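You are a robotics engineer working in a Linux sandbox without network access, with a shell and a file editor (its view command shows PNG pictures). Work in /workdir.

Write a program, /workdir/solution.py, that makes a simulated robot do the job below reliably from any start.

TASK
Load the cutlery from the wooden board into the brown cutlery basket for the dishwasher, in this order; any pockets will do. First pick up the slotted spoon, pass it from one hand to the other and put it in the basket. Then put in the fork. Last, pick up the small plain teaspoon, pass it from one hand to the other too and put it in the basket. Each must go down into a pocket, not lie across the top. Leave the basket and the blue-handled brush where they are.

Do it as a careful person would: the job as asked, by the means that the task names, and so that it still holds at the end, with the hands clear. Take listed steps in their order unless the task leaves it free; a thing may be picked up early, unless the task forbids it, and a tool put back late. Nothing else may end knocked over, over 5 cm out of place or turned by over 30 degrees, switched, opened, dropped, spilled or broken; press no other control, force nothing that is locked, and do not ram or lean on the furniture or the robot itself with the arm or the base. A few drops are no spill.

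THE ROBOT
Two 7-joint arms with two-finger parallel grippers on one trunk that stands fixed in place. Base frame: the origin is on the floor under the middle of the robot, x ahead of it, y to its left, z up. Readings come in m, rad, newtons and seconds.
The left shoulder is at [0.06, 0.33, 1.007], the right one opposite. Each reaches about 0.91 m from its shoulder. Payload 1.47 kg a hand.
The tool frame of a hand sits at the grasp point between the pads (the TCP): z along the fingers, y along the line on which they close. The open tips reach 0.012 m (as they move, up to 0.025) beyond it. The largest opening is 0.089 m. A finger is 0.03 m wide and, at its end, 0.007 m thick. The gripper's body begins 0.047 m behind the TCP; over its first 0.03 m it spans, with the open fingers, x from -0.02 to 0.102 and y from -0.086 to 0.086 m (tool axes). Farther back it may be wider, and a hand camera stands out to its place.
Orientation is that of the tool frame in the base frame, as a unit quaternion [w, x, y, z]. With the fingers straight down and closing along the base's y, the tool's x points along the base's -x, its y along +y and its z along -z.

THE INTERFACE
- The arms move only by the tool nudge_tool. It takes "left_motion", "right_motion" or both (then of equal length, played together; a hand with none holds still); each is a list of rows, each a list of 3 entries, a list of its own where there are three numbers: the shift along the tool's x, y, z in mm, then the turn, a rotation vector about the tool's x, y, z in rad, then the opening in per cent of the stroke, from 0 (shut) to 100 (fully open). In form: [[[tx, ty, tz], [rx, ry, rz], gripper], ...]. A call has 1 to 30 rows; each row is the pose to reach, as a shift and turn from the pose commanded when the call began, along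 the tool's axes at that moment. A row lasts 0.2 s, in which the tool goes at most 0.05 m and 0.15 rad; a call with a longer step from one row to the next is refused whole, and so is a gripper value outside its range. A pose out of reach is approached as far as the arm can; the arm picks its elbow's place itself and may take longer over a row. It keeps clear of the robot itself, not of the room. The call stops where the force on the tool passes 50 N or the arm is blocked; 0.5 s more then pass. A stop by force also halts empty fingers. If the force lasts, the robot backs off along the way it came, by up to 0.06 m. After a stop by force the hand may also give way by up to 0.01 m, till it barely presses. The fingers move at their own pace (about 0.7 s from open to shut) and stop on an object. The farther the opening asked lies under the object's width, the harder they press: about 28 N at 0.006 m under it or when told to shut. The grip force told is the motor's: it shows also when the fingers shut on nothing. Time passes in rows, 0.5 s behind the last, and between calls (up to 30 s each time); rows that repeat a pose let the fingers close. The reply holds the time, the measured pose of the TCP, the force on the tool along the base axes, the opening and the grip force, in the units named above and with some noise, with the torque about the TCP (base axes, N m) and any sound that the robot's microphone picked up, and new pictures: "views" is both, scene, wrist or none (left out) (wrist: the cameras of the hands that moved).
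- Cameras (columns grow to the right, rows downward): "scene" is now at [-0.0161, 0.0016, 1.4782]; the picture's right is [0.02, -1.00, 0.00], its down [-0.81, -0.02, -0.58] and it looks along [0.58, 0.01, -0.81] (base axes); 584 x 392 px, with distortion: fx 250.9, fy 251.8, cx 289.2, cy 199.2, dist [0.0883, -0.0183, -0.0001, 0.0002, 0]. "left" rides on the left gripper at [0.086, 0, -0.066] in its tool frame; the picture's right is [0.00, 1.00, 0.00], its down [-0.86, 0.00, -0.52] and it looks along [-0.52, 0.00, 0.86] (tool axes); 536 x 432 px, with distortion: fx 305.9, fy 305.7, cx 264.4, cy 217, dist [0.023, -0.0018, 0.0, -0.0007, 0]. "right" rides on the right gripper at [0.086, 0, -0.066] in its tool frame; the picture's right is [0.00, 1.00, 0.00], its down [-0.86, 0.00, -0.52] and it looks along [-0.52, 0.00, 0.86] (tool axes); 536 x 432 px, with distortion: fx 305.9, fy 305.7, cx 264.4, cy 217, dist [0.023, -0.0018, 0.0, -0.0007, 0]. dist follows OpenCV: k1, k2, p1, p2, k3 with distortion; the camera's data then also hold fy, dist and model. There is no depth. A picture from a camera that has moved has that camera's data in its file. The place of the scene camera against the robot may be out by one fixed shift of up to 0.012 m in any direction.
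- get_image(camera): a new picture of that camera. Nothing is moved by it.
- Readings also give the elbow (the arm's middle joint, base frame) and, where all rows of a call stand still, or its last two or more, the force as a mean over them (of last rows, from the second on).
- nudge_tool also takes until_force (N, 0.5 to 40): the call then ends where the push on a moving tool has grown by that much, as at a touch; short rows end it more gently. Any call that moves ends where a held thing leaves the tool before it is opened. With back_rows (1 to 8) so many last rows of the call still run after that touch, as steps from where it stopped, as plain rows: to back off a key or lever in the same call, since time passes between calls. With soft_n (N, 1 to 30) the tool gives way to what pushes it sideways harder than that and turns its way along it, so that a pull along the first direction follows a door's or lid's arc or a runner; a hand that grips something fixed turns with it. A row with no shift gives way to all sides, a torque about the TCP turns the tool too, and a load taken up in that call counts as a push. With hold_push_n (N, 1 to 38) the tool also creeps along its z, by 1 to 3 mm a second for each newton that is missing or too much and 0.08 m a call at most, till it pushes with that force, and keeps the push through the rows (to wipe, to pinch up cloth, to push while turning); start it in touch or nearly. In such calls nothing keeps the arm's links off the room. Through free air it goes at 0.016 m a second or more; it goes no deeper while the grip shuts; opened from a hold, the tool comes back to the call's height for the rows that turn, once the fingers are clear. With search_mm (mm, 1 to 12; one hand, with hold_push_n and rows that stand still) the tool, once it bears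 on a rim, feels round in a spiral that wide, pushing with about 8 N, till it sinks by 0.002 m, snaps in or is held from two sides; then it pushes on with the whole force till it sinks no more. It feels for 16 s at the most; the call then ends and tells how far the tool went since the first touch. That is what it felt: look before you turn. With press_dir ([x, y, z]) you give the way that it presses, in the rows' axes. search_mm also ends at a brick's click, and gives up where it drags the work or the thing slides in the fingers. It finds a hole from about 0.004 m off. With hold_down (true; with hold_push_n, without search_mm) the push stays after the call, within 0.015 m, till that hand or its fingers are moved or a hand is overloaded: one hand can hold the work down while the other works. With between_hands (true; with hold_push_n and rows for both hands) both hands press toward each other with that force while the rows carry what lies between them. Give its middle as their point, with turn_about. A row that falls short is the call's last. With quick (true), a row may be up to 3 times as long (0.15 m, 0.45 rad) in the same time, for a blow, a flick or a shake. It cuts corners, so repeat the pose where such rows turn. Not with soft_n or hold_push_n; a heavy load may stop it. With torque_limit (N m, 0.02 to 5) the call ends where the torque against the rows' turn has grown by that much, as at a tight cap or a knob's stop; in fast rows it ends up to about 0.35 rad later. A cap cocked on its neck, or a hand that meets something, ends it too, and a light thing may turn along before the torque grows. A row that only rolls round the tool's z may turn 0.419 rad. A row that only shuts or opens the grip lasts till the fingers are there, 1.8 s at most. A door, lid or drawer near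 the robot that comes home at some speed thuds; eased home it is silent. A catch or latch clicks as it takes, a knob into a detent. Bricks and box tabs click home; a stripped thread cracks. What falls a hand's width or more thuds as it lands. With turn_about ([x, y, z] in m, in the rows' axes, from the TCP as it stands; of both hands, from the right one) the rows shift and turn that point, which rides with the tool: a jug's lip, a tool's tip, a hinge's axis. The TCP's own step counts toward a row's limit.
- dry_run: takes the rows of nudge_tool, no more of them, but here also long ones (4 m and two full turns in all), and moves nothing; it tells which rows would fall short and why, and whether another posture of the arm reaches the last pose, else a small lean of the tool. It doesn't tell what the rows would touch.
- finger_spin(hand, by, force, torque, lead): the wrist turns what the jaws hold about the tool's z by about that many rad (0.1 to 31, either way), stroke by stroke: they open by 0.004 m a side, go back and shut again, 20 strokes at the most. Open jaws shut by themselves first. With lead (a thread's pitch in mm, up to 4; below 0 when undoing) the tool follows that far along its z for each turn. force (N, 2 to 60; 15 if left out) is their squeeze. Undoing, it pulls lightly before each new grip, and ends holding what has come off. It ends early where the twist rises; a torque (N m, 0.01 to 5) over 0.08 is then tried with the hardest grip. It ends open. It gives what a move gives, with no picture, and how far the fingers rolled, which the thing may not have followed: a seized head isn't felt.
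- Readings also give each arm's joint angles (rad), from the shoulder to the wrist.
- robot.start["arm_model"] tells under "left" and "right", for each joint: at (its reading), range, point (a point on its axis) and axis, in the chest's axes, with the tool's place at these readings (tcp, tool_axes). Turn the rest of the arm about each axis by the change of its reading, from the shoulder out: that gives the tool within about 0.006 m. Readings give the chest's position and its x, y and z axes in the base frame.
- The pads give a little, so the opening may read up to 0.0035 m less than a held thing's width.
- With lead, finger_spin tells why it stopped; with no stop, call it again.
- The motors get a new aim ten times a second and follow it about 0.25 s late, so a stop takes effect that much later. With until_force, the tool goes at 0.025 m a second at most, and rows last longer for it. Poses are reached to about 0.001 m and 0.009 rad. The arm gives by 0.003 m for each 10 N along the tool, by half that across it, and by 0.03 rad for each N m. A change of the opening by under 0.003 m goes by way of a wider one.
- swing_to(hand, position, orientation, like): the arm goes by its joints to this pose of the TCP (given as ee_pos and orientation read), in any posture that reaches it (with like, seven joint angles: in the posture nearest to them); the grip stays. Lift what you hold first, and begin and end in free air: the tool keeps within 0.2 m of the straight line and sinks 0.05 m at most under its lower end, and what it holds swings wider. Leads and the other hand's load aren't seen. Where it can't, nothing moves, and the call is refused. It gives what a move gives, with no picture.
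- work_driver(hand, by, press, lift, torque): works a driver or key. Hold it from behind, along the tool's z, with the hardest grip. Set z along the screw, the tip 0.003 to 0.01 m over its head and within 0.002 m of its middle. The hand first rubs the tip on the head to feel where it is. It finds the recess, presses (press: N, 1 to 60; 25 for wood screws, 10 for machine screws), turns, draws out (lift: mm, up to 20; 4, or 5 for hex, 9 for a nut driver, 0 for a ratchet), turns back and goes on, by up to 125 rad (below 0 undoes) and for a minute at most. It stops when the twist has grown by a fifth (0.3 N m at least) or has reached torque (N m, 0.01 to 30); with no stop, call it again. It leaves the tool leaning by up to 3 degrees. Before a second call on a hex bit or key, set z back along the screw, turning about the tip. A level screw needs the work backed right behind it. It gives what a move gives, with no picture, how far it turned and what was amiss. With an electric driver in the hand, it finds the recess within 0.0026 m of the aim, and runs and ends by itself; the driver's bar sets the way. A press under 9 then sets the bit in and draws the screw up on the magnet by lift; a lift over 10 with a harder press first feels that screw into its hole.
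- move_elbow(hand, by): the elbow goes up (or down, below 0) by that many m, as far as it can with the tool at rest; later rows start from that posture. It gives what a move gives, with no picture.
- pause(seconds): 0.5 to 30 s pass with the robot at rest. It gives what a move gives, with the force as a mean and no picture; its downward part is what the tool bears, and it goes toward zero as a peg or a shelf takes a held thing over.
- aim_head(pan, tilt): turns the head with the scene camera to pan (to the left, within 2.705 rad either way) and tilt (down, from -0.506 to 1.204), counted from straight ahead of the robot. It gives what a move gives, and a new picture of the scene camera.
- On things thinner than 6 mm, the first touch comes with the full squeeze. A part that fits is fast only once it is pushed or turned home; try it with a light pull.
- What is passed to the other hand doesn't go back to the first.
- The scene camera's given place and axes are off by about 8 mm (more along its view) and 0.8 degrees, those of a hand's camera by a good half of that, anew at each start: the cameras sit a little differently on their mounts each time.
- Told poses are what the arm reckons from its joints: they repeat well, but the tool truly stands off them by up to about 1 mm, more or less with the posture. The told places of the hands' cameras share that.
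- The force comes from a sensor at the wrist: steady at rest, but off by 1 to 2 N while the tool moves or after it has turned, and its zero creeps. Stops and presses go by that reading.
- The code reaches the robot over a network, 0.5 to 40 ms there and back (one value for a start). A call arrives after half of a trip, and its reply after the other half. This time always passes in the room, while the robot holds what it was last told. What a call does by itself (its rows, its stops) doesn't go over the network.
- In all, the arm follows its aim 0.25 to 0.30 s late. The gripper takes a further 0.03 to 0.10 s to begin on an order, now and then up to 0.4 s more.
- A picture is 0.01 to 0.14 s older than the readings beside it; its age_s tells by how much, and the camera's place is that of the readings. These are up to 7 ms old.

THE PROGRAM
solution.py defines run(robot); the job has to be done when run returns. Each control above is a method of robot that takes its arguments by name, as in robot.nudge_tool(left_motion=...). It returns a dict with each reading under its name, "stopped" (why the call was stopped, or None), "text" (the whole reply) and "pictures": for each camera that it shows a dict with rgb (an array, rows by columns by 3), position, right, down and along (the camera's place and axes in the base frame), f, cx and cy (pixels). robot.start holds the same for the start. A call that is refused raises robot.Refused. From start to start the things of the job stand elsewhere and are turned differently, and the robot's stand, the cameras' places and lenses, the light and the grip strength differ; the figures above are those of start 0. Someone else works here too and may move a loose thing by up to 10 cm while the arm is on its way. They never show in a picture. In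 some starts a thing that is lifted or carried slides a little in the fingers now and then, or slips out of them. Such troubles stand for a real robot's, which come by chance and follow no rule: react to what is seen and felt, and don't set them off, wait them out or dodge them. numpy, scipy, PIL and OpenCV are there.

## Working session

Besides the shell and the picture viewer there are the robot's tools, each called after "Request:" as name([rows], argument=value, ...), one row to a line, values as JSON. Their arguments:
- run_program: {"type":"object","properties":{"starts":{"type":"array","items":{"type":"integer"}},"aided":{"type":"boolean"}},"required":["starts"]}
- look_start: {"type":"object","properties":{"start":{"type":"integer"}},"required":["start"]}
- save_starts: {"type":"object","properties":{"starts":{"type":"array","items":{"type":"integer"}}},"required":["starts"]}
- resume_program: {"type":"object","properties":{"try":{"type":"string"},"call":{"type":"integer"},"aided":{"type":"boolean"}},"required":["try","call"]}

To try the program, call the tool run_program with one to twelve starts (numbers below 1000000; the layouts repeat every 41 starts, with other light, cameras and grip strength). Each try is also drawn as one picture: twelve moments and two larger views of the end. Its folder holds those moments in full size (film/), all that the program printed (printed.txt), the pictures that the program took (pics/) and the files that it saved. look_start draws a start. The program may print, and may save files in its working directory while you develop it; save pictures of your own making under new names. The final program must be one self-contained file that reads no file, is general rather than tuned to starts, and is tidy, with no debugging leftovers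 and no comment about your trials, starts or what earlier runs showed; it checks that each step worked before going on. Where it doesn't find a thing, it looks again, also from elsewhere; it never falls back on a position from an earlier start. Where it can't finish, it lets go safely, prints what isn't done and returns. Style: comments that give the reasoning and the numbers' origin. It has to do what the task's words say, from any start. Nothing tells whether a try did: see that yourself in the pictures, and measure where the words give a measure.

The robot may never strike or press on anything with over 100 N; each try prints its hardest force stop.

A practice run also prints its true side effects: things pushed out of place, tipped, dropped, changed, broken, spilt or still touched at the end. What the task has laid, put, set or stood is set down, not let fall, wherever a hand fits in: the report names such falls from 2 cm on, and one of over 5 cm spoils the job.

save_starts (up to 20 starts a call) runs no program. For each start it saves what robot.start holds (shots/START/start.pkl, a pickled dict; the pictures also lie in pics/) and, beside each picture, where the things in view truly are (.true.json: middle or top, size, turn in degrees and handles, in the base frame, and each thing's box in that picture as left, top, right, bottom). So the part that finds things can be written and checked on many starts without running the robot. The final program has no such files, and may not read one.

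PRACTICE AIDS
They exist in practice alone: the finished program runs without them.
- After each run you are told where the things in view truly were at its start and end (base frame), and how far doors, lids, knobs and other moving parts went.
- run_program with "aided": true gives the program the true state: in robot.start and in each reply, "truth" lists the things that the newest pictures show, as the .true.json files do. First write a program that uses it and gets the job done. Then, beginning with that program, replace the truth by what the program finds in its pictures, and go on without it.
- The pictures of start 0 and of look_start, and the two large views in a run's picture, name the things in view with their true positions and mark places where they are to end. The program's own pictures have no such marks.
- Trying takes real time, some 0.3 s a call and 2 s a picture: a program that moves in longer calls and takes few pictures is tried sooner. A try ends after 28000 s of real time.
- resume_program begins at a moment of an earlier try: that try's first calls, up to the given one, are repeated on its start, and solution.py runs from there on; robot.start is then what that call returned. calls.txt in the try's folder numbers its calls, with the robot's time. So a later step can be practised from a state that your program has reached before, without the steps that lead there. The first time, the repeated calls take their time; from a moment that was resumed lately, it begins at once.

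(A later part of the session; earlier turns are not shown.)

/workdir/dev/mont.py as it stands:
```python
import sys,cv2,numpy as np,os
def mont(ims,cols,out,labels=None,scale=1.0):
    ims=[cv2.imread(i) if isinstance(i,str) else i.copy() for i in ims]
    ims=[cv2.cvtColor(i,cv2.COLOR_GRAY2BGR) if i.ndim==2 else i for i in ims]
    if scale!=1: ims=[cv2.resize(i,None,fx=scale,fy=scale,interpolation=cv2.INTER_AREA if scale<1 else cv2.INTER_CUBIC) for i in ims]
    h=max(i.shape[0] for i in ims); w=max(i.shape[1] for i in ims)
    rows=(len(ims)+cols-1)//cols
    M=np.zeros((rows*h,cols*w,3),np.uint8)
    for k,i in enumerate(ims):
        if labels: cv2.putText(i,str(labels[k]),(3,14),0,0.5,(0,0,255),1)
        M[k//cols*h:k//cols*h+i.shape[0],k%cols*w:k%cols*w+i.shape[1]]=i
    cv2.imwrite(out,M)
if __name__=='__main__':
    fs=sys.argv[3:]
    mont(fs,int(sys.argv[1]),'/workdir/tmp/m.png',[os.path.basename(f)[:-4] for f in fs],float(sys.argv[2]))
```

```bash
        """The pixels that the fingers, their links and what they hold cover."""
        picture = Picture(self.lens, self.mount, self.cast)
        parts = [box_points(box[None]) for box in hand_boxes(opening)[:6]] + [self.arm.load]
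        return np.any([picture.covered_by(part, 5) for part in parts if len(part)], axis=0)

    def picture(self):
        data = self._shoot()
        self.cast = colour_cast(data["rgb"], self.cast)
        if self.arm.opening > STROKE - 0.001:
            self._calibrate(data)
        picture = Picture(data, self.arm.pose @ self.mount, self.cast)
        picture.hidden = self.blind(self.arm.opening)
        return picture


def finger_outline(_eye):
    """The edges of the fully open fingers that the hand's camera sees against the background."""
    inner, outer, tip = STROKE / 2, STROKE / 2 + 0.0065, 0.0115
    edges = np.array([[(-PAD_HALF, inner, -0.02), (-PAD_HALF, inner, 0.008)],
                      [(-0.011, inner, tip), (0.011, inner, tip)],
                      [(0.014, inner + 0.002, tip), (0.014, outer, tip)],
                      [(PAD_HALF, outer, 0.008), (PAD_HALF, outer, -0.005)]])
    return [along(edge, 0.0005) for edge in [*edges[:, ::-1], *edges * [1, -1, 1]]]


'''
s=s.replace("def search(plan, grid, outline, yaws, edge, count=1):","def search(plan, grid, outline, yaws, edge, count):").replace("for _ in range(min(count, 2)):","for _ in range(2):")
open(p,'w').write(s)

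p='src/40_arm.py'; s=open(p).read()
s=s.replace('''class Setback(Exception):
    """A step did not work; the piece is looked for and tried again."""


class Slipped(Setback):
    """The piece has left the fingers."""
''','''class Setback(Exception):
    """A step did not work as planned."""
''')
s=s.replace('''        self.asked = 100.0  # the opening last asked for, in per cent
''','''        self.asked = STROKE              # the opening last asked for
        self.piece = self.hold = None    # what it holds, and the pose of that in the tool frame
        self.lost_at = None              # where the tool was when it last lost a piece
        self.camera = HandCamera(self)
''')
s=s.replace('''    @property
    def force(self):
        return np.array(self.readings[self.side + "_wrist_force"])
''','''    @property
    def load(self):
        """Points of the held piece, in the tool frame."""
        return apply(self.hold, self.piece.points) if self.piece else NOTHING
''')
a=s.index('    def _nudge'); b=s.index('    def _between')
s=s[:a]+'''    def _nudge(self, poses, **options):
        """Send one row for each pose; tell why the call was stopped, if it was."""
        steps = [inv(self.pose) @ pose for pose in poses]
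        per_cent = float(np.clip(100 * self.asked / STROKE, 0, 100))
        rows = [[(1000 * s[:3, 3]).tolist(), turn_of(s).tolist(), per_cent] for s in steps]
        reply = self.robot.nudge_tool(**{self.side + "_motion": rows}, **options)
        self.readings.update(reply)
        if self.piece and self.opening < EMPTY:
            self.piece, self.lost_at = None, self.pose[:3, 3]
            raise Setback(f"it slipped out of the {self.side} hand")
        return reply["stopped"]

'''+s[b:]
s=s.replace("            self.asked = float(100 * opening / STROKE)\n        poses","            self.asked = opening\n        poses")
s=s.replace("self._nudge(self._rows(poses[first:first + self.ROWS]))","self._nudge(poses[first:first + self.ROWS])")
s=s.replace("""            if norm(miss[:3, 3]) > 0.008 or norm(turn_of(miss)) > 0.018:  # 0.05 m less a row""","""            if norm(miss[:3, 3]) > 0.008 or norm(turn_of(miss)) > 0.018:  # what a row can make up""")
a=s.index('    def _clear_height'); b=s.index('    def _within_reach')
s=s[:a]+'''    def clear_height(self, pose, opening, level, obstacles):
        """The least height of the TCP at which hand, forearm and load pass 2 cm over the level,
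        and over all obstacles that are within 3.5 cm of being under them."""
        elbow, wrist, _, _ = self.posture(pose)
        hand = apply(pose, np.vstack([box_points(hand_boxes(opening), 3), self.load]))
        links = along([apply(pose, -0.15 * Z), wrist, elbow], 0.04)
        rises = []
        for points, radius in ((hand, 0.0), (links, LINK_RADIUS)):
            near = cdist(points[:, :2], obstacles[:, :2]) < radius + 0.035
            under = np.where(near, obstacles[:, 2], level).max(axis=1, initial=level)
            rises.append((under + radius + 0.02 - points[:, 2]).max())
        return pose[2, 3] + max(rises)

'''+s[b:]
a=s.index('    def travel')
s=s[:a]+'''    def travel(self, goal, level, obstacles, opening=None):
        """Go to a pose in one arch that keeps over the level and the obstacles."""
        poses, widest = self._sweep(goal), max(self.opening, opening or 0)
        for _ in range(2):  # drawing a pose in may bring it over something higher
            heights = [max(pose[2, 3], self.clear_height(pose, widest, level, obstacles))
                       for pose in poses]
            heights = maximum_filter1d(heights, 3)
            heights = np.minimum(np.maximum.accumulate(heights),
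                                 np.maximum.accumulate(heights[::-1])[::-1])
            poses = [self._within_reach(shift((height - pose[2, 3]) * Z) @ pose)
                     for pose, height in zip(poses, heights)]
        self.move(*poses, goal, opening=opening)

    def touch(self, *goals, force, step=0.005):
        """Go through the poses slowly until the tool meets something; tell whether it did."""
        poses = self._between(list(goals), step)
        return any(self._nudge(poses[first:first + self.ROWS], until_force=force)
                   for first in range(0, len(poses), self.ROWS))

    def take(self, piece, placed, back=0.0):
        """Shut the fingers on a piece that has this pose, drawing the tool back meanwhile."""
        self.asked = 0.0
        self._nudge([self.pose @ shift(-back * Z)] * 5)  # they may start 0.5 s late and take 0.7 s
        if self.opening < EMPTY:
            raise Setback(f"the {self.side} hand shut on nothing")
        self.piece, self.hold = piece, inv(self.pose) @ placed

    def release(self):
        """Open the fingers a little, so that they meet nothing beside them."""
        self.piece, self.asked = None, min(self.opening + RELEASE_PLAY, STROKE)
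        self._nudge([self.pose] * 2)


'''
open(p,'w').write(s)
p='src/20_things.py'; s=open(p).read()
s=s.replace('''STROKE = 0.089
PAD_HALF = 0.015    # half a finger's width, along the tool's x
LINK_RADIUS = 0.07  # of the wrist and the forearm, with 1 cm to spare
EMPTY = 0.0012      # the thinnest hold reads 2.7 mm, and fingers shut on nothing read 0
''','''STROKE = 0.089
PAD_HALF = 0.015      # half a finger's width, along the tool's x
LINK_RADIUS = 0.07    # of the wrist and the forearm, with 1 cm to spare
EMPTY = 0.0012        # the thinnest hold reads 2.7 mm, and fingers shut on nothing read 0
RELEASE_PLAY = 0.018  # the fingers open by this much to let go
''')
open(p,'w').write(s)
E
cat > src/50_plan.py <<'E'
# ------------------------------------------------------------------------------------------
# Planning. Each step weighs a grid of candidate poses, as tuples that begin with their cost.
# A cost of about 1 stands for a pose at the edge of what is wanted.
# ------------------------------------------------------------------------------------------

BITE = 0.014          # how far the tips pass a piece where the ground leaves them room
HOVER = 0.035         # the last stretch to a grip runs along the fingers
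TAKE_OPENING = 0.044  # the taking hand leaves 2 cm of play on either face of the handle
TAKE_DEPTH = 0.036    # of the handle between its pads, which are 0.04 m long
TAKE_RUN_UP = 0.06    # it lines up with its tips 2.4 cm short of the handle's end

# A way to pinch a piece: how far from the handle's end, the camera's side (0 is toward the
# head), the tool's lean and cant, and how much wider than the piece the fingers come down.
Grip = namedtuple("Grip", "place side lean cant play")


def ranked(candidates):
    """The possible candidates, cheapest first."""
    return sorted((entry for entry in candidates if np.isfinite(entry[0])), key=lambda e: e[0])


def cheapest(candidates, purpose):
    for entry in ranked(candidates):
        return entry[1:]
    raise Setback(f"found no way to {purpose}")


def least_cost(candidates):
    return min((entry[0] for entry in candidates), default=np.inf)


def viewpoints(arm, counter, points, distances, like, eye_cost):
    """Tool poses whose camera looks down on the points, as (cost, arm, pose).

    Those are preferred that have the wrist rolled as in the pose `like`."""
    camera, target, obstacles = arm.camera, points.mean(axis=0), counter.obstacles()
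    opening = arm.opening if arm.piece else STROKE
    sighted, roll = np.float32(~camera.blind(opening)), arm.posture(like)[3]
    aim = unit(Z - 0.15 * Y)  # above the picture's middle, since the fingers fill its foot
    candidates = []
    for yaw, lean, cant, distance in itertools.product(
            degrees(*range(0, 360, 15)), degrees(5, 22, 40, 58), degrees(0, 22, -22), distances):
        pose = (shift(target) @ fingers_down(yaw, lean, cant)
                @ shift(-apply(camera.mount, distance * aim)))
        cost = arm.strain(pose)
        if np.isfinite(cost):
            eye = pose @ camera.mount
            pixels = project(camera.lens, apply(inv(eye), points))
            cost += (4 * (1 - np.nan_to_num(sample(sighted, pixels[None])).mean())
                     + np.arccos(unit(eye[:3, 3] - target)[2] - 1e-9) + 3 * distance
                     + 0.2 * abs(arm.posture(pose)[3] - roll) + eye_cost(eye[:3, 3]))
            candidates.append((cost, arm, pose))
    clear = (entry for entry in ranked(candidates)
             if entry[2][2, 3] > arm.clear_height(entry[2], opening, counter.level, obstacles))
    return itertools.islice(clear, 1)


def behind_basket(counter, points, eye):
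    """The part of the points, which lie on the counter, that the basket hides from the eye."""
    rays = (eye - points) / (eye - points)[:, 2:]
    passing = points + rays * np.linspace(0.02, BASKET.height, 4)[:, None, None]
    return (norm(counter.from_basket(passing), axis=2) == 0).any(axis=0).mean()


def pinch(piece, counter, grip):
    """The tool pose for a grip on a lying piece, the piece's width there, and the tips' bite."""
    lying = counter.lying[piece]
    rear, spot, front = apply(lying, [piece.point(grip.place + k * PAD_HALF) for k in (-1, 0, 1)])
    pose = shift(spot) @ fingers_down(yaw_of(front - rear) + grip.side, grip.lean, grip.cant)
    between = piece.points[np.abs(piece.points[:, 0] - grip.place) < PAD_HALF]
    across = apply(inv(pose) @ lying, between)[:, 1]
    width = max(np.ptp(across), Piece.THICKNESS)
    opening = width + grip.play
    pose = pose @ shift([0.6 * PAD_HALF * np.sign(grip.lean),  # a leaning pad uses its low corner
                         (across.min() + across.max()) / 2, BITE - tip_reach(opening)])
    tips = apply(pose, box_points(hand_boxes(opening)[:2]))
    too_deep = max(counter.ground(tips) - tips[:, 2].min(), 0) / -pose[2, 2]
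    return pose @ shift(-too_deep * Z), width, BITE - too_deep


def grips(arm, piece, counter, places):
    """Ways to pinch a lying piece at the places, the best place first, as (cost, arm, grip)."""
    obstacles = counter.obstacles(but=piece)
    for grip in itertools.starmap(Grip, itertools.product(
            places, degrees(0, 180), degrees(0, 12, -12, 25, -25, 40, -40),
            degrees(0, 10, -10, 22, -22), (0.018, 0.009))):
        pose, width, bite = pinch(piece, counter, grip)
        poses = (pose, pose @ shift(-HOVER * Z))
        cost = (0.15 * places.index(grip.place) + 0.8 * abs(grip.lean) + 3 * abs(grip.cant)
                + 0.3 * (grip.play < 0.01) + penalty(bite, 0.006, 0.0)
                + 0.5 * (arm.strain(pose) + arm.strain(shift(0.05 * Z) @ pose)))
        if np.isfinite(cost):
            room = min(arm.gap(pose, width + grip.play, obstacles) for pose in poses)
            yield cost + 2 * penalty(room, 0.008, 0.0005), arm, grip


def fall_risk(counter, spot):
    """The cost of handling a piece over this spot. One that is lost skids by up to 0.2 m, and
    should then neither leave the counter, which is little deeper than the board, nor lodge
    against the basket."""
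    inside = BOARD.half[1] - abs(apply(inv(counter.board), spot)[1])
    return 2 * penalty(inside, 0.2, 0.05) + 2 * penalty(norm(counter.from_basket(spot)), 0.25, 0.03)


def board_spots(counter):
    return [apply(counter.board, (x, y, 0))
            for x in np.linspace(-0.24, 0.24, 9) for y in np.linspace(-0.1, 0.1, 5)]


def placings(piece, hold, counter, dips):
    """Poses of a held piece that just touch the board, with its head dipped by these angles
    and the hand above it, as (cost, pose)."""
    roll = np.arctan2(-hold[2, 1], -hold[2, 2])
    for heading, dip in itertools.product(degrees(*range(0, 360, 20)), dips):
        turned = turn(Z * heading) @ turn(Y * dip) @ turn(X * roll) @ shift(-piece.middle)
        turned[2, 3] -= apply(turned, piece.points)[:, 2].min()
        for spot in board_spots(counter):
            yield fall_risk(counter, spot), shift(spot) @ turned


def taking_pose(piece, side):
    """The tool pose, in the piece's frame, that has the handle flat between the pads and in
    line with the fingers. Held so, the piece reaches far down into a pocket."""
    end, inner = piece.point(0.004), piece.point(TAKE_DEPTH)
    slope = np.arctan2(inner[2] - end[2], inner[0] - end[0])
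    return (shift(inner) @ turn(Y * (np.pi / 2 - slope)) @ turn(Z * side * np.pi / 2)
            @ shift(-tip_reach(0) * Z))


def meetings(giver, taker, piece, hold, counter):
    """Places for the hands to meet, as (cost, the giver's pose, the taker's pose relative to it).

    They meet in a V, just over the brush's height: what is lost there does not fall far."""
    obstacles = counter.obstacles(but=piece)
    takings = []
    for side in (1, -1):
        relative = hold @ taking_pose(piece, side)
        hand = apply(relative, box_points(hand_boxes(TAKE_OPENING), 6))
        takings.append((penalty(gap_to_boxes(hand_boxes(0.03), hand), 0.015, 0.004), relative))
    for cost, placed in placings(piece, hold, counter, degrees(30, 45)):
        giving = shift((BRUSH_HEIGHT + 0.01) * Z) @ placed @ inv(hold)
        # If the taker loses it, the taker has to reach it: 0.7 m with the fingers straight down.
        cost += giver.strain(giving) + 3 * max(norm((giving[:3, 3] - taker.shoulder)[:2]) - 0.55, 0)
        if not np.isfinite(cost):
            continue
        for closeness, relative in ranked(takings):
            poses = (giving @ relative, giving @ relative @ shift(-TAKE_RUN_UP * Z))
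            strain = max(taker.strain(pose) for pose in poses)
            if np.isfinite(strain):
                room = min(giver.gap(giving, 0.03, obstacles),
                           *(taker.gap(pose, TAKE_OPENING, obstacles) for pose in poses))
                yield cost + closeness + strain + penalty(room, 0.04, 0.012), giving, relative


def rests(arm, arms, counter):
    """Tool poses that lay the held piece on the board, where the arms reach it well."""
    obstacles = counter.obstacles()
    hand = box_points(hand_boxes(arm.opening + RELEASE_PLAY))
    for cost, placed in placings(arm.piece, arm.hold, counter, degrees(0, 15, -15, 30)):
        pose = placed @ inv(arm.hold)
        lowest = min(apply(pose, hand)[:, 2].min(), arm.posture(pose)[1][2] - LINK_RADIUS)
        pose = shift(max(counter.level - lowest, 0) * Z) @ pose
        load = apply(pose, arm.load)
        cost += (arm.strain(pose) + 60 * (load[:, 2].mean() - counter.level)
                 + 6 * max(norm(load[:, :2].mean(axis=0) - other.shoulder[:2]) for other in arms))
        if np.isfinite(cost):
            room = min(arm.gap(pose, arm.opening + RELEASE_PLAY, obstacles),
                       cdist(load[:, :2], obstacles[:, :2]).min())
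            yield cost + 2 * penalty(room, 0.05, 0.01), pose


def lowerings(arm, piece, hold, opening, counter):
    """Ways down into a free pocket, as (cost, pocket, tool poses in the basket's frame).

    The poses have the piece's foot over the rim, at the rim, well down, and at its deepest."""
    obstacles = counter.obstacles(but=piece)
    top, foot = sorted(apply(hold, [piece.point(0), piece.point(piece.length)]),
                       key=lambda end: norm(end - tip_reach(0) * Z))
    points, (x, y, z) = apply(hold, piece.points), unit(foot - top)
    pockets = [pocket for pocket in range(len(POCKETS)) if pocket not in counter.loaded.values()]
    for yaw, tilt in itertools.product(degrees(*range(0, 360, 15)), degrees(*range(-30, 31, 10))):
        turned = fingers_down(yaw, tilt - np.arctan2(x, z), np.arcsin(y)) @ shift(-foot)
        # The foot enters in the pocket's middle. If the piece is tilted, the foot drifts
        # to one side on its way down by as much as the part at the rim does to the other.
        sink = 0.5 * np.tan(tilt) * turn(Z * yaw)[:3, 0] - Z
        # Where the rim keeps the hand from setting the piece on the floor, it stops short.
        for short in (0.0, 0.015, 0.03):
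            depth = POCKET_DEPTH - short
            path = [shift(foot_at) @ turned
                    for foot_at in (0.03 * Z, 0.01 * Z, 0.7 * depth * sink, depth * sink)]
            inside = np.vstack([apply(pose, points) for pose in path[2:]])
            play = (POCKET_HALF - np.abs(inside[inside[:, 2] < 0, :2])).min()
            cost = 0.3 * abs(tilt) + 70 * short + penalty(play, 0.022, 0.002)
            for pocket in pockets if np.isfinite(cost) else []:
                poses = [counter.basket @ shift(POCKETS[pocket]) @ pose for pose in path]
                strain = max(arm.strain(poses[0]), arm.strain(poses[-1]))
                if np.isfinite(strain):
                    room = min(arm.gap(pose, opening + RELEASE_PLAY, obstacles) for pose in poses[2:])
                    yield (cost + strain + 2 * penalty(room, 0.018, 0.003), pocket,
                           [shift(POCKETS[pocket]) @ pose for pose in path])


E
cat > src/60_job.py <<'E'
# ------------------------------------------------------------------------------------------
# The job.
# ------------------------------------------------------------------------------------------

class Job:
    ATTEMPTS = 8       # for each piece
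    USUAL_LEVEL = 0.9  # of kitchen counters: only the first guess, the board's size tells the rest

    def __init__(self, robot):
        self.robot = robot
        readings = dict(robot.start)
        self.arms = [Arm(robot, side, readings) for side in ("left", "right")]
        self.counter = self.taker = self.giver = None
        self.passed = set()  # the pieces that the taker has had from the giver

    # -- getting about

    def go(self, arm, pose, opening=None):
        arm.travel(pose, self.counter.level, self.counter.obstacles(), opening)

    def park(self, arm):
        """Take a hand up and out to its own side, away from the counter and the head's view."""
        pose = shift(arm.shoulder + [0.22, 0.2 * np.sign(arm.shoulder[1]), 0.2]) @ fingers_down(0)
        if norm(arm.pose - pose) < 0.03:
            return
        if self.counter:
            self.go(arm, pose)
        else:  # nothing has been seen yet, so it keeps over the height of a basket
            arm.travel(pose, self.USUAL_LEVEL + BASKET.height, NOTHING)

    def go_alone(self, arm, pose, opening=None):
        for other in self.arms:
            if other is not arm:
                self.park(other)
        self.go(arm, pose, opening)

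    # -- looking

    def look(self, arms, points, distances, like=None, eye_cost=lambda eye: 0):
        """A picture of the points, by whichever of the arms has the best view."""
        arm, pose = cheapest((entry for arm in arms for entry in viewpoints(
            arm, self.counter, points, distances, arm.pose if like is None else like, eye_cost)),
            "look there")
        self.go_alone(arm, pose, None if arm.piece else STROKE)
        return arm.camera.picture()

    def glance(self):
        """The rough poses of the board and the basket, from the head's camera."""
        for arm in self.arms:
            self.park(arm)
        for pan, tilt in ((0, 0.85), (0.5, 0.85), (-0.5, 0.85), (0, 0.6), (0.9, 0.7), (-0.9, 0.7)):
            data = self.robot.aim_head(pan=pan, tilt=tilt)["pictures"]["scene"]
            picture = Picture(data, told_pose(data), colour_cast(data["rgb"], np.ones(3)))
            ahead = np.array([0.6, 0, self.USUAL_LEVEL])  # 0.9 m around this is all within reach
            board, board_seen = find_box(BOARD, picture, picture.wood(), ahead, 0.9, 0.04)
            ahead[2] = board[2, 3] - BOARD.height + BASKET.height
            basket, basket_seen = find_box(BASKET, picture, picture.basket(), ahead, 0.9, 0.01)
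            if min(board_seen, basket_seen) > 0.55:
                return board, basket
        raise Setback("did not find the board and the basket")

    def survey(self):
        """Find everything. The hand that is nearer to the basket is the one to take."""
        self.counter = counter = Counter(*self.glance())
        self.taker, self.giver = sorted(
            self.arms, key=lambda arm: arm.shoulder @ (counter.board - counter.basket)[:3, 3])
        # Each camera sees the board, which gives its height, and its own fingers in front of it.
        middle = apply(counter.board, along(rectangle(0.8 * BOARD.half), 0.03))
        pictures = [self.look([arm], middle, (0.36, 0.43, 0.5)) for arm in (self.giver, self.taker)]
        counter.board, seen = fit(BOARD.outline, counter.board, [(p, p.wood()) for p in pictures],
                                  (0.03, 0.03, 0.03, 0, 0, 0.1), reach=30)
        if seen < 0.3 or not all(arm.camera.trust for arm in self.arms):
            raise Setback("the hands' cameras did not make out the board and the fingers")
        self.measure_basket()
        self.note_pieces(pictures[:1], counter.board[:3, 3], 0.35)

    def measure_basket(self):
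        counter = self.counter
        counter.basket[2, 3] = counter.level - BOARD.height + BASKET.height
        rim = apply(counter.basket, along(rectangle(BASKET.half + 0.02), 0.03))
        picture = self.look([self.taker], rim, (0.29, 0.34, 0.4))
        basket, seen = find_box(BASKET, picture, picture.basket(), counter.basket[:3, 3], 0.4, 0)
        if seen < 0.6:
            raise Setback("the basket is not where it was")
        counter.basket = basket
        return picture

    def note_pieces(self, pictures, centre, within):
        """Note where the pictures show the brush and the pieces; return those pieces."""
        counter = self.counter
        grid = plan_grid(counter.board[:3, 3] + 0.5 * BRUSH_HEIGHT * Z, 0.4, 0.006)
        for picture in pictures:
            blue = sample(picture.blue(), picture.project(grid))
            if (blue > 0.5).sum() > 0.8 * len(counter.brush):  # nearly all of it is in view
                counter.brush = grid[blue > 0.5] + 0.5 * BRUSH_HEIGHT * Z
        centre = np.r_[centre[:2], counter.ground(centre) + 0.008]  # a flat piece's mean height
        found = find_pieces([piece for piece in PIECES if piece not in counter.loaded],
                            [(picture, picture.steel(counter)) for picture in pictures],
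                            centre, within)
        counter.lying.update(found)
        return found

    def search_for(self, piece):
        """Look where a piece was lost, then all over the board and round the basket."""
        counter = self.counter
        spots = [arm.lost_at for arm in self.arms if arm.lost_at is not None]
        spots += [apply(counter.board, (x, 0, 0)) for x in (0, 0.2, -0.2)]
        spots += list(apply(counter.basket, along(rectangle(BASKET.half + 0.06), 0.25)[:-1]))
        for spot in spots:
            spot = np.r_[spot[:2], counter.level]
            area = plan_grid(spot, 0.16, 0.06).reshape(-1, 3)
            with suppress(Setback):
                picture = self.look(self.arms, area, (0.36, 0.43),
                                    eye_cost=lambda eye: 3 * behind_basket(counter, area, eye))
                if piece in self.note_pieces([picture], spot, 0.35):
                    return
        raise Setback("it is nowhere to be seen")

    def examine(self, piece, arm, like):
        """Measure how a piece lies, from two close views, one from either side of it."""
        counter, lying = self.counter, self.counter.lying[piece]
        points, pictures = apply(lying, piece.points), []

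        def bearing(eye):
            return np.arctan2(np.cross(lying[:3, 0], eye - lying[:3, 3])[2], eye[2] - lying[2, 3])

        def eye_cost(eye):
            parallax = [abs(bearing(eye) - bearing(p.pose[:3, 3])) for p in pictures]
            return 3 * behind_basket(counter, points, eye) + sum(2 * penalty(a, 0.4, 0) for a in parallax)

        for _ in range(2):
            pictures.append(self.look([arm], points, (0.22, 0.28, 0.35), like, eye_cost))
        del counter.lying[piece]
        if piece not in self.note_pieces(pictures, apply(lying, piece.middle), 0.2):
            raise Setback("it is not where it was")

    # -- picking up and laying down

    def awaits_passing(self, piece):
        return piece.to_pass and piece not in self.passed

    def hands_for(self, piece):
        """The hands that can take the next step with a piece. Once passed, it never goes back."""
        if not piece.to_pass:
            return self.arms
        return [self.giver] if self.awaits_passing(piece) else [self.taker]

    def choose_grip(self, piece):
        """The arm and the grip that serve the next step best, or else any that lift the piece."""
        counter, passing = self.counter, self.awaits_passing(piece)
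        options = ranked(entry for arm in self.hands_for(piece)
                         for entry in grips(arm, piece, counter, piece.necks if passing else piece.ends))
        weighed, kinds = [], set()
        for cost, arm, grip in options:
            kind = (arm, grip.place, grip.side, grip.lean)  # the rest matters little afterward
            if cost + 0.6 > least_cost(weighed) or len(kinds) == 16:
                break
            if kind not in kinds:
                kinds.add(kind)
                pose, width, _ = pinch(piece, counter, grip)
                hold = inv(pose) @ counter.lying[piece]
                onward = (meetings(arm, self.taker, piece, hold, counter) if passing
                          else lowerings(arm, piece, hold, width, counter))
                weighed.append((cost + least_cost(onward), arm, grip))
        if ranked(weighed):
            return ranked(weighed)[0][1:]
        arms = [self.taker] if piece in self.passed else self.arms
        return cheapest((entry for arm in arms
                         for entry in grips(arm, piece, counter, piece.necks + piece.ends)), "grip it")

    def pick_up(self, piece):
        counter = self.counter
        if piece not in counter.lying:
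            self.search_for(piece)
        arm, grip = self.choose_grip(piece)
        before = apply(counter.lying[piece], piece.points)
        self.examine(piece, arm, pinch(piece, counter, grip)[0])
        if norm(apply(counter.lying[piece], piece.points) - before, axis=1).max() > 0.01:
            arm, grip = self.choose_grip(piece)
        pose, width, _ = pinch(piece, counter, grip)
        self.go_alone(arm, pose @ shift(-HOVER * Z), width + grip.play)
        arm.move(pose @ shift(-0.015 * Z))
        arm.touch(pose @ shift(0.005 * Z), force=3, step=0.003)
        if (inv(pose) @ arm.pose)[2, 3] < -0.004:  # the board's height is known to 2 mm
            raise Setback("the fingers came down on something")
        arm.take(piece, counter.lying[piece], max(tip_reach(width) - tip_reach(arm.opening), 0))
        if arm.opening > width + 0.005:
            arm.release()
            raise Setback("the fingers hold something wider than they should")
        del counter.lying[piece]
        # The basket's walls lean outward: what lies against them is drawn away as it rises.
        away = min(counter.from_basket(apply(arm.pose, arm.load)), key=norm)
        aside = unit(counter.from_basket(arm.pose[:3, 3])) * max(0.04 - norm(away), 0)
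        arm.move(shift(0.03 * Z + aside) @ arm.pose)

    def lay_down(self, arm):
        piece = arm.piece
        pose, = cheapest(rests(arm, {self.taker, *self.hands_for(piece)}, self.counter), "lay it down")
        self.go_alone(arm, shift(0.025 * Z) @ pose)
        arm.touch(shift(-0.01 * Z) @ pose, force=3)
        self.counter.lying[piece] = arm.pose @ arm.hold
        self.let_go(arm)

    def let_go(self, arm):
        arm.release()
        with suppress(Setback):  # at the end of its reach the hand may not get all the way
            arm.move(arm.pose @ shift(-TAKE_RUN_UP * Z))

    # -- passing

    def pass_over(self, piece):
        giver, taker = self.giver, self.taker
        if not giver.piece:
            raise Setback("it lay out of the first hand's reach")
        giving, relative = cheapest(meetings(giver, taker, piece, giver.hold, self.counter), "pass it")
        self.go(giver, giving)
        taking = giver.pose @ relative
        self.go(taker, taking @ shift(-TAKE_RUN_UP * Z), TAKE_OPENING)
        if taker.touch(taking, force=4):
            raise Setback("the taking hand met something")
        taker.take(piece, giver.pose @ giver.hold)
        giver.release()
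        self.passed.add(piece)
        giver.move(giver.pose @ shift(-0.05 * Z))
        self.park(giver)

    # -- putting in

    def put_in(self, arm):
        counter, piece = self.counter, arm.piece
        pocket, path = cheapest(lowerings(arm, piece, arm.hold, arm.opening, counter), "lower it")
        self.turn_upright(arm, counter.basket @ path[0])
        self.go_alone(arm, counter.basket @ path[0])
        picture = arm.camera.picture()
        over, entry, deep, deepest = (counter.basket @ pose for pose in path)
        arm.move(entry)
        arm.touch(deep, deepest, shift(-0.012 * Z) @ deepest, force=2)
        if arm.pose[2, 3] > deepest[2, 3] + 0.02:
            arm.move(entry, over)
            raise Setback("it met something on its way into the pocket")
        arm.release()
        counter.loaded[piece] = pocket
        with suppress(Setback):
            arm.move(shift(0.03 * Z) @ arm.pose @ shift(-0.05 * Z))
        self.measure_basket()

    def turn_upright(self, arm, goal):
        """Make the turn for the goal low over the open board, not beside or over the basket."""
        counter, obstacles, candidates = self.counter, self.counter.obstacles(), []
        foot = min(apply(goal, arm.load), key=lambda point: point[2])
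        for spot in board_spots(counter):
            pose = shift(spot - foot) @ goal
            pose[2, 3] = arm.clear_height(pose, arm.opening, counter.level, obstacles)
            way = norm(pose[:3, 3] - arm.pose[:3, 3]) + norm(pose[:3, 3] - goal[:3, 3])
            candidates.append((fall_risk(counter, spot) + arm.strain(pose) + 2 * way, pose))
        for _, pose in ranked(candidates)[:1]:
            self.go_alone(arm, pose)

    # -- the whole

    def holder(self):
        return next((arm for arm in (self.taker, self.giver) if arm.piece), None)

    def regroup(self):
        """After a setback, get the hands clear and the piece to where it can be tried again."""
        for arm in self.arms:
            if not arm.piece and arm.opening < STROKE - 0.005:
                self.let_go(arm)
        if self.holder():
            self.lay_down(self.holder())

    def load(self, piece):
        for attempt in range(self.ATTEMPTS):
            try:
                if attempt:
                    self.regroup()
                self.pick_up(piece)
                if self.awaits_passing(piece):
                    self.pass_over(piece)
                self.put_in(self.holder())
            except (Setback, self.robot.Refused) as setback:
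                print(f"{piece.name}: {setback}")
            if piece in self.counter.loaded:
                return
        raise Setback(f"gave up on the {piece.name}")


def run(robot):
    job = Job(robot)
    try:
        job.survey()
        for piece in PIECES:
            job.load(piece)
    except Setback as setback:
        print(setback)
    for arm in job.arms:
        job.park(arm)
E
cat > dev/harness.py <<'E'


# ======================= dev harness =======================
import pickle, time, traceback, functools, builtins
OUT=[]; REC=[None]
def print(*a):
    r=REC[0]; OUT.append(f"[{len(r.log)-1 if r else 0} t={r.t if r else 0:.0f}] "+' '.join(map(str,a))+'\n')
class Rec:
    def __init__(s,r): s._r=r; s.start=r.start; s.Refused=r.Refused; s.log=[('start',{},r.start)]; s.T={}; s.t=0; s.notes=[]; s.note(r.start)
    def note(s,rep):
        for t in rep.get('truth',[]): s.T[t['name']]=t
        s.t=rep.get('t',s.t)
    def __getattr__(s,n):
        f=getattr(s._r,n)
        def g(**kw):
            rep=f(**kw); s.log.append((n,kw,rep)); s.note(rep); return rep
        return g
def traced(owner,name,show=None):
    f=getattr(owner,name) if not isinstance(owner,dict) else owner[name]
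    @functools.wraps(f)
    def g(*a,**k):
        t0=time.process_time(); r=f(*a,**k)
        print('  .',name,show(r,*a,**k) if show else '',f'cpu={time.process_time()-t0:.1f}'); return r
    if isinstance(owner,dict): owner[name]=g
    else: setattr(owner,name,g)
def mm(v): return np.round(np.asarray(v)*1000).astype(int).tolist()
def pstr(P): return f"{mm(P[:3,3])} yaw {yaw_of(P[:,0])/DEG:.1f}"
def _pieces(r,job,pics,centre,within):
    import copy
    c=job.counter
    REC[0].notes.append(('pieces',len(REC[0].log)-1,[(p.data,p.pose,p.hidden,p._cast) for p in pics],c.board.copy(),c.basket.copy(),centre,within,[p.name for p in PIECES if p not in c.loaded],copy.deepcopy(REC[0].T)))
    s=f"views {len(pics)}"
    for p,P in r.items():
        t=REC[0].T.get(p.name); m=apply(P,p.middle)
        s+=f" | {p.name[:4]} {mm(m)} yaw {yaw_of(P[:,0])/DEG:.0f} pitch {np.arcsin(P[2,0])/DEG:.0f} roll {np.arctan2(P[2,1],P[2,2])/DEG:.0f}"
        if t: s+=f" err {mm(m-t['centre'])} {wrap(yaw_of(P[:,0])-t['yaw']*DEG)/DEG:.0f} tilt {t['tilt']}"
    return s
_pi=Picture.__init__
def _pinit(s,data,pose,cast): _pi(s,data,pose,cast); s._cast=cast
Picture.__init__=_pinit
traced(globals(),'find_box',lambda r,*a:f"{pstr(r[0])} seen {r[1]:.2f}")
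traced(Job,'note_pieces',_pieces)
traced(Job,'survey',lambda r,j:f"board {pstr(j.counter.board)} basket {pstr(j.counter.basket)} trust {[round(a.camera.trust,2) for a in j.arms]} TRUE {[(t['centre'],t['yaw']) for n,t in REC[0].T.items() if 'board' in n or 'basket' in n]}")
traced(Job,'choose_grip',lambda r,j,p:f"{r[0].side} place {r[1].place} side/lean/cant {np.round(np.array(r[1][1:4])/DEG).tolist()} play {r[1].play}")
traced(Arm,'take',lambda r,a,p,*x:f"{a.side} {p.name} w={a.opening*1000:.1f} at {mm(a.pose[:3,3])}")
traced(Arm,'touch',lambda r,a,*g,**k:f"{a.side} hit={r} left {mm((inv(a.pose)@g[-1])[:3,3])} w={a.opening*1000:.1f}")
for n in ('pass_over','lay_down','turn_upright'): traced(Job,n)
traced(Job,'put_in',lambda r,j,a:str({p.name:k for p,k in j.counter.loaded.items()}))
_run=run
def run(robot):
    REC[0]=robot=Rec(robot)
    try: _run(robot)
    except Exception: print(traceback.format_exc())
    finally:
        print('END cpu',round(time.process_time()))
        pickle.dump((robot.log,robot.notes),open('log.pkl','wb')); open('out.txt','w').write(''.join(OUT))
E
cat > dev/mk.sh <<'E'
#!/bin/sh
cd /workdir && cat src/*.py > dev/sol.py && cat src/*.py dev/harness.py $1 > solution.py && python3 -c "import solution" && rm -rf __pycache__
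E
dev/mk.sh; python3 -m pyflakes dev/sol.py 2>&1 | head; df -h /workdir | tail -1; du -sh runs
```

```text
python3.13: No module named pyflakes
/dev/vda        252G  1.9G   80G   3% /
422M	runs
```

Request:
run_program(starts=[0,3], aided=true)

```text
start 0: the program ran to its end; ended at 32 s after 11 calls; force stops 0; side effects: none; picture: runs/008_start0/film.png
truly, at the start (base frame, m): slotted spoon middle [0.456, -0.289, 0.89], turned -34.0 degrees; cutlery basket middle [0.55, 0.15, 0.934], turned 146.0 degrees; fork middle [0.441, -0.189, 0.89], turned 0.0 degrees; teaspoon middle [0.57, -0.409, 0.887], turned 0.0 degrees
truly, at the end (base frame, m): slotted spoon middle [0.456, -0.289, 0.89], turned -34.0 degrees; cutlery basket middle [0.55, 0.15, 0.934], turned 146.0 degrees; fork middle [0.441, -0.189, 0.89], turned 0.0 degrees; teaspoon middle [0.57, -0.409, 0.887], turned 0.0 degrees

start 3: the program ran to its end; ended at 343 s after 117 calls; force stops 0; side effects: none; picture: runs/008_start3/film.png
truly, at the start (base frame, m): slotted spoon middle [0.587, -0.244, 0.89], turned 153.0 degrees; cutlery basket middle [0.585, 0.101, 0.934], turned 79.0 degrees; fork middle [0.641, -0.099, 0.89], turned -6.0 degrees; teaspoon middle [0.62, -0.359, 0.887], turned 0.0 degrees
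truly, at the end (base frame, m): slotted spoon middle [0.425, 0.101, 0.949], turned -51.0 degrees; cutlery basket middle [0.585, 0.101, 0.934], turned 79.0 degrees; fork middle [0.47, 0.164, 0.957], turned -12.0 degrees; teaspoon middle [0.637, 0.115, 0.942], turned -93.0 degrees
truly, parts that move: right bench cupboard door turns from 0 (shut) to 108 (open) degrees: 0 at the start, 0 to 0 on the way, 0 at the end; top bench drawer unit drawer slides from 0 (shut) to 475 (open) mm: 0 at the start, 0 to 0 on the way, 0 at the end; left bench cupboard door turns from 0 (shut) to 108 (open) degrees: 0 at the start, 0 to 0 on the way, 0 at the end
```

```bash
cd /workdir && cat runs/008_start0/out.txt runs/008_start3/out.txt | cut -c1-260; python3 dev/mont.py 5 0.62 $(ls runs/008_start0/pics/*.png | tail -6) $(ls runs/008_start3/pics/*.png | tail -n +6)
```

```text
[5 t=14]   . find_box [593, -404, 882] yaw 89.8 seen 0.96 cpu=0.4
[5 t=14]   . find_box [560, 150, 1001] yaw 55.0 seen 1.00 cpu=0.1
[10 t=27] the hands' cameras did not make out the board and the fingers
[11 t=32] END cpu 2
[5 t=14]   . find_box [660, -340, 883] yaw 90.2 seen 0.99 cpu=0.3
[5 t=14]   . find_box [601, 114, 1005] yaw 169.4 seen 1.00 cpu=0.1
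[12 t=31]   . find_box [586, 102, 1003] yaw -12.3 seen 0.70 cpu=0.1
[12 t=31]   . note_pieces views 1 | teas [620, -360, 891] yaw 0 pitch -0 roll -0 err [0, -1, 4] 0 tilt 0 | slot [588, -246, 889] yaw 153 pitch -0 roll -0 err [1, -2, -1] 0 tilt 0 | fork [641, -102, 891] yaw -7 pitch 0 roll 0 err [0, -3, 1] -1 tilt 0 cpu=2.8
[12 t=31]   . survey board [642, -354, 882] yaw 90.0 basket [586, 102, 1003] yaw -12.3 trust [np.float64(0.9), np.float64(0.82)] TRUE [([0.585, 0.101, 0.934], 79.0), ([0.64, -0.349, 0.874], -90.0)] cpu=4.4
[12 t=31]   . choose_grip right place 0.096 side/lean/cant [0.0, 0.0, 0.0] play 0.018 cpu=6.9
[17 t=52]   . note_pieces views 2 | teas [622, -360, 890] yaw -0 pitch 0 roll -0 err [2, -1, 3] -0 tilt 0 | slot [588, -245, 887] yaw 153 pitch -1 roll -0 err [1, -1, -3] 0 tilt 0 | fork [641, -100, 889] yaw -8 pitch 1 roll 1 err [0, -1, -1] -2 tilt 0 cpu=3.0
[20 t=61]   . touch right hit=True left [0, 0, 3] w=27.6 cpu=0.0
[21 t=63]   . take right slotted spoon w=10.8 at [586, -244, 906] cpu=0.0
[26 t=83]   . touch left hit=False left [-1, 1, 0] w=43.9 cpu=0.0
[27 t=85]   . take left slotted spoon w=2.8 at [582, -173, 1044] cpu=0.0
[30 t=91]   . pass_over  cpu=1.3
[30 t=91]   . turn_upright  cpu=0.1
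[34 t=104]   . touch left hit=True left [1, 0, 15] w=2.8 cpu=0.0
[38 t=109]   . find_box [583, 103, 1003] yaw 168.7 seen 0.91 cpu=0.2
[38 t=109]   . put_in {'slotted spoon': 0} cpu=3.2
[38 t=109]   . choose_grip right place 0.15 side/lean/cant [0.0, 0.0, 0.0] play 0.018 cpu=16.7
[43 t=137]   . note_pieces views 2 | fork [640, -100, 890] yaw -7 pitch 0 roll 0 err [-1, -1, 0] -1 tilt 0 cpu=1.7
[46 t=144]   . touch right hit=True left [0, 0, 3] w=40.0 cpu=0.0
[47 t=146]   . take right fork w=23.2 at [704, -107, 906] cpu=0.0
[49 t=153]   . turn_upright  cpu=0.1
[53 t=163]   . touch right hit=True left [-14, 1, 4] w=23.2 cpu=0.0
[58 t=175]   . find_box [582, 99, 1003] yaw -11.4 seen 0.91 cpu=0.1
[58 t=175]   . put_in {'slotted spoon': 0, 'fork': 6} cpu=3.4
[58 t=175]   . choose_grip right place 0.072 side/lean/cant [0.0, 0.0, 0.0] play 0.018 cpu=6.9
[63 t=194]   . note_pieces views 2 | teas [620, -360, 891] yaw -0 pitch -0 roll -1 err [0, -1, 4] -0 tilt 0 cpu=0.6
[66 t=200]   . touch right hit=True left [0, -1, 3] w=23.2 cpu=0.0
[67 t=202]   . take right teaspoon w=6.9 at [622, -360, 905] cpu=0.0
[69 t=205] teaspoon: it slipped out of the right hand
[73 t=210]   . note_pieces views 1 | teas [613, -362, 890] yaw -2 pitch -0 roll 0 err [0, -1, 3] -2 tilt 18 cpu=0.7
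[73 t=210]   . choose_grip right place 0.072 side/lean/cant [0.0, 0.0, 0.0] play 0.018 cpu=5.3
[77 t=220]   . note_pieces views 2 | teas [613, -363, 890] yaw -1 pitch -1 roll 7 err [0, -2, 3] -1 tilt 18 cpu=0.5
[80 t=226]   . touch right hit=True left [0, 0, 3] w=23.7 cpu=0.0
[81 t=228]   . take right teaspoon w=6.9 at [615, -363, 905] cpu=0.0
[85 t=244]   . touch left hit=False left [0, 1, 0] w=43.7 cpu=0.0
[86 t=246]   . take left teaspoon w=3.7 at [635, -187, 1017] cpu=0.0
[89 t=252]   . pass_over  cpu=1.5
[90 t=258] teaspoon: it slipped out of the left hand
[97 t=272]   . note_pieces views 1 | teas [595, -102, 890] yaw -99 pitch 0 roll 0 err [-1, -2, 4] -0 tilt 18 cpu=0.7
[97 t=272]   . choose_grip left place 0.115 side/lean/cant [180.0, 0.0, -10.0] play 0.018 cpu=22.4
[102 t=308]   . note_pieces views 2 | teas [595, -102, 889] yaw -99 pitch -2 roll 2 err [-1, -2, 3] -0 tilt 18 cpu=0.5
[105 t=314]   . touch left hit=True left [0, -1, 2] w=45.5 cpu=0.0
[106 t=315]   . take left teaspoon w=28.3 at [584, -145, 909] cpu=0.0
[108 t=322]   . turn_upright  cpu=0.1
[112 t=332]   . touch left hit=False left [0, 0, 0] w=28.3 cpu=0.0
[116 t=339]   . find_box [581, 104, 1003] yaw 168.9 seen 0.94 cpu=0.1
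[116 t=339]   . put_in {'slotted spoon': 0, 'fork': 6, 'teaspoon': 5} cpu=3.1
[117 t=343] END cpu 94
```

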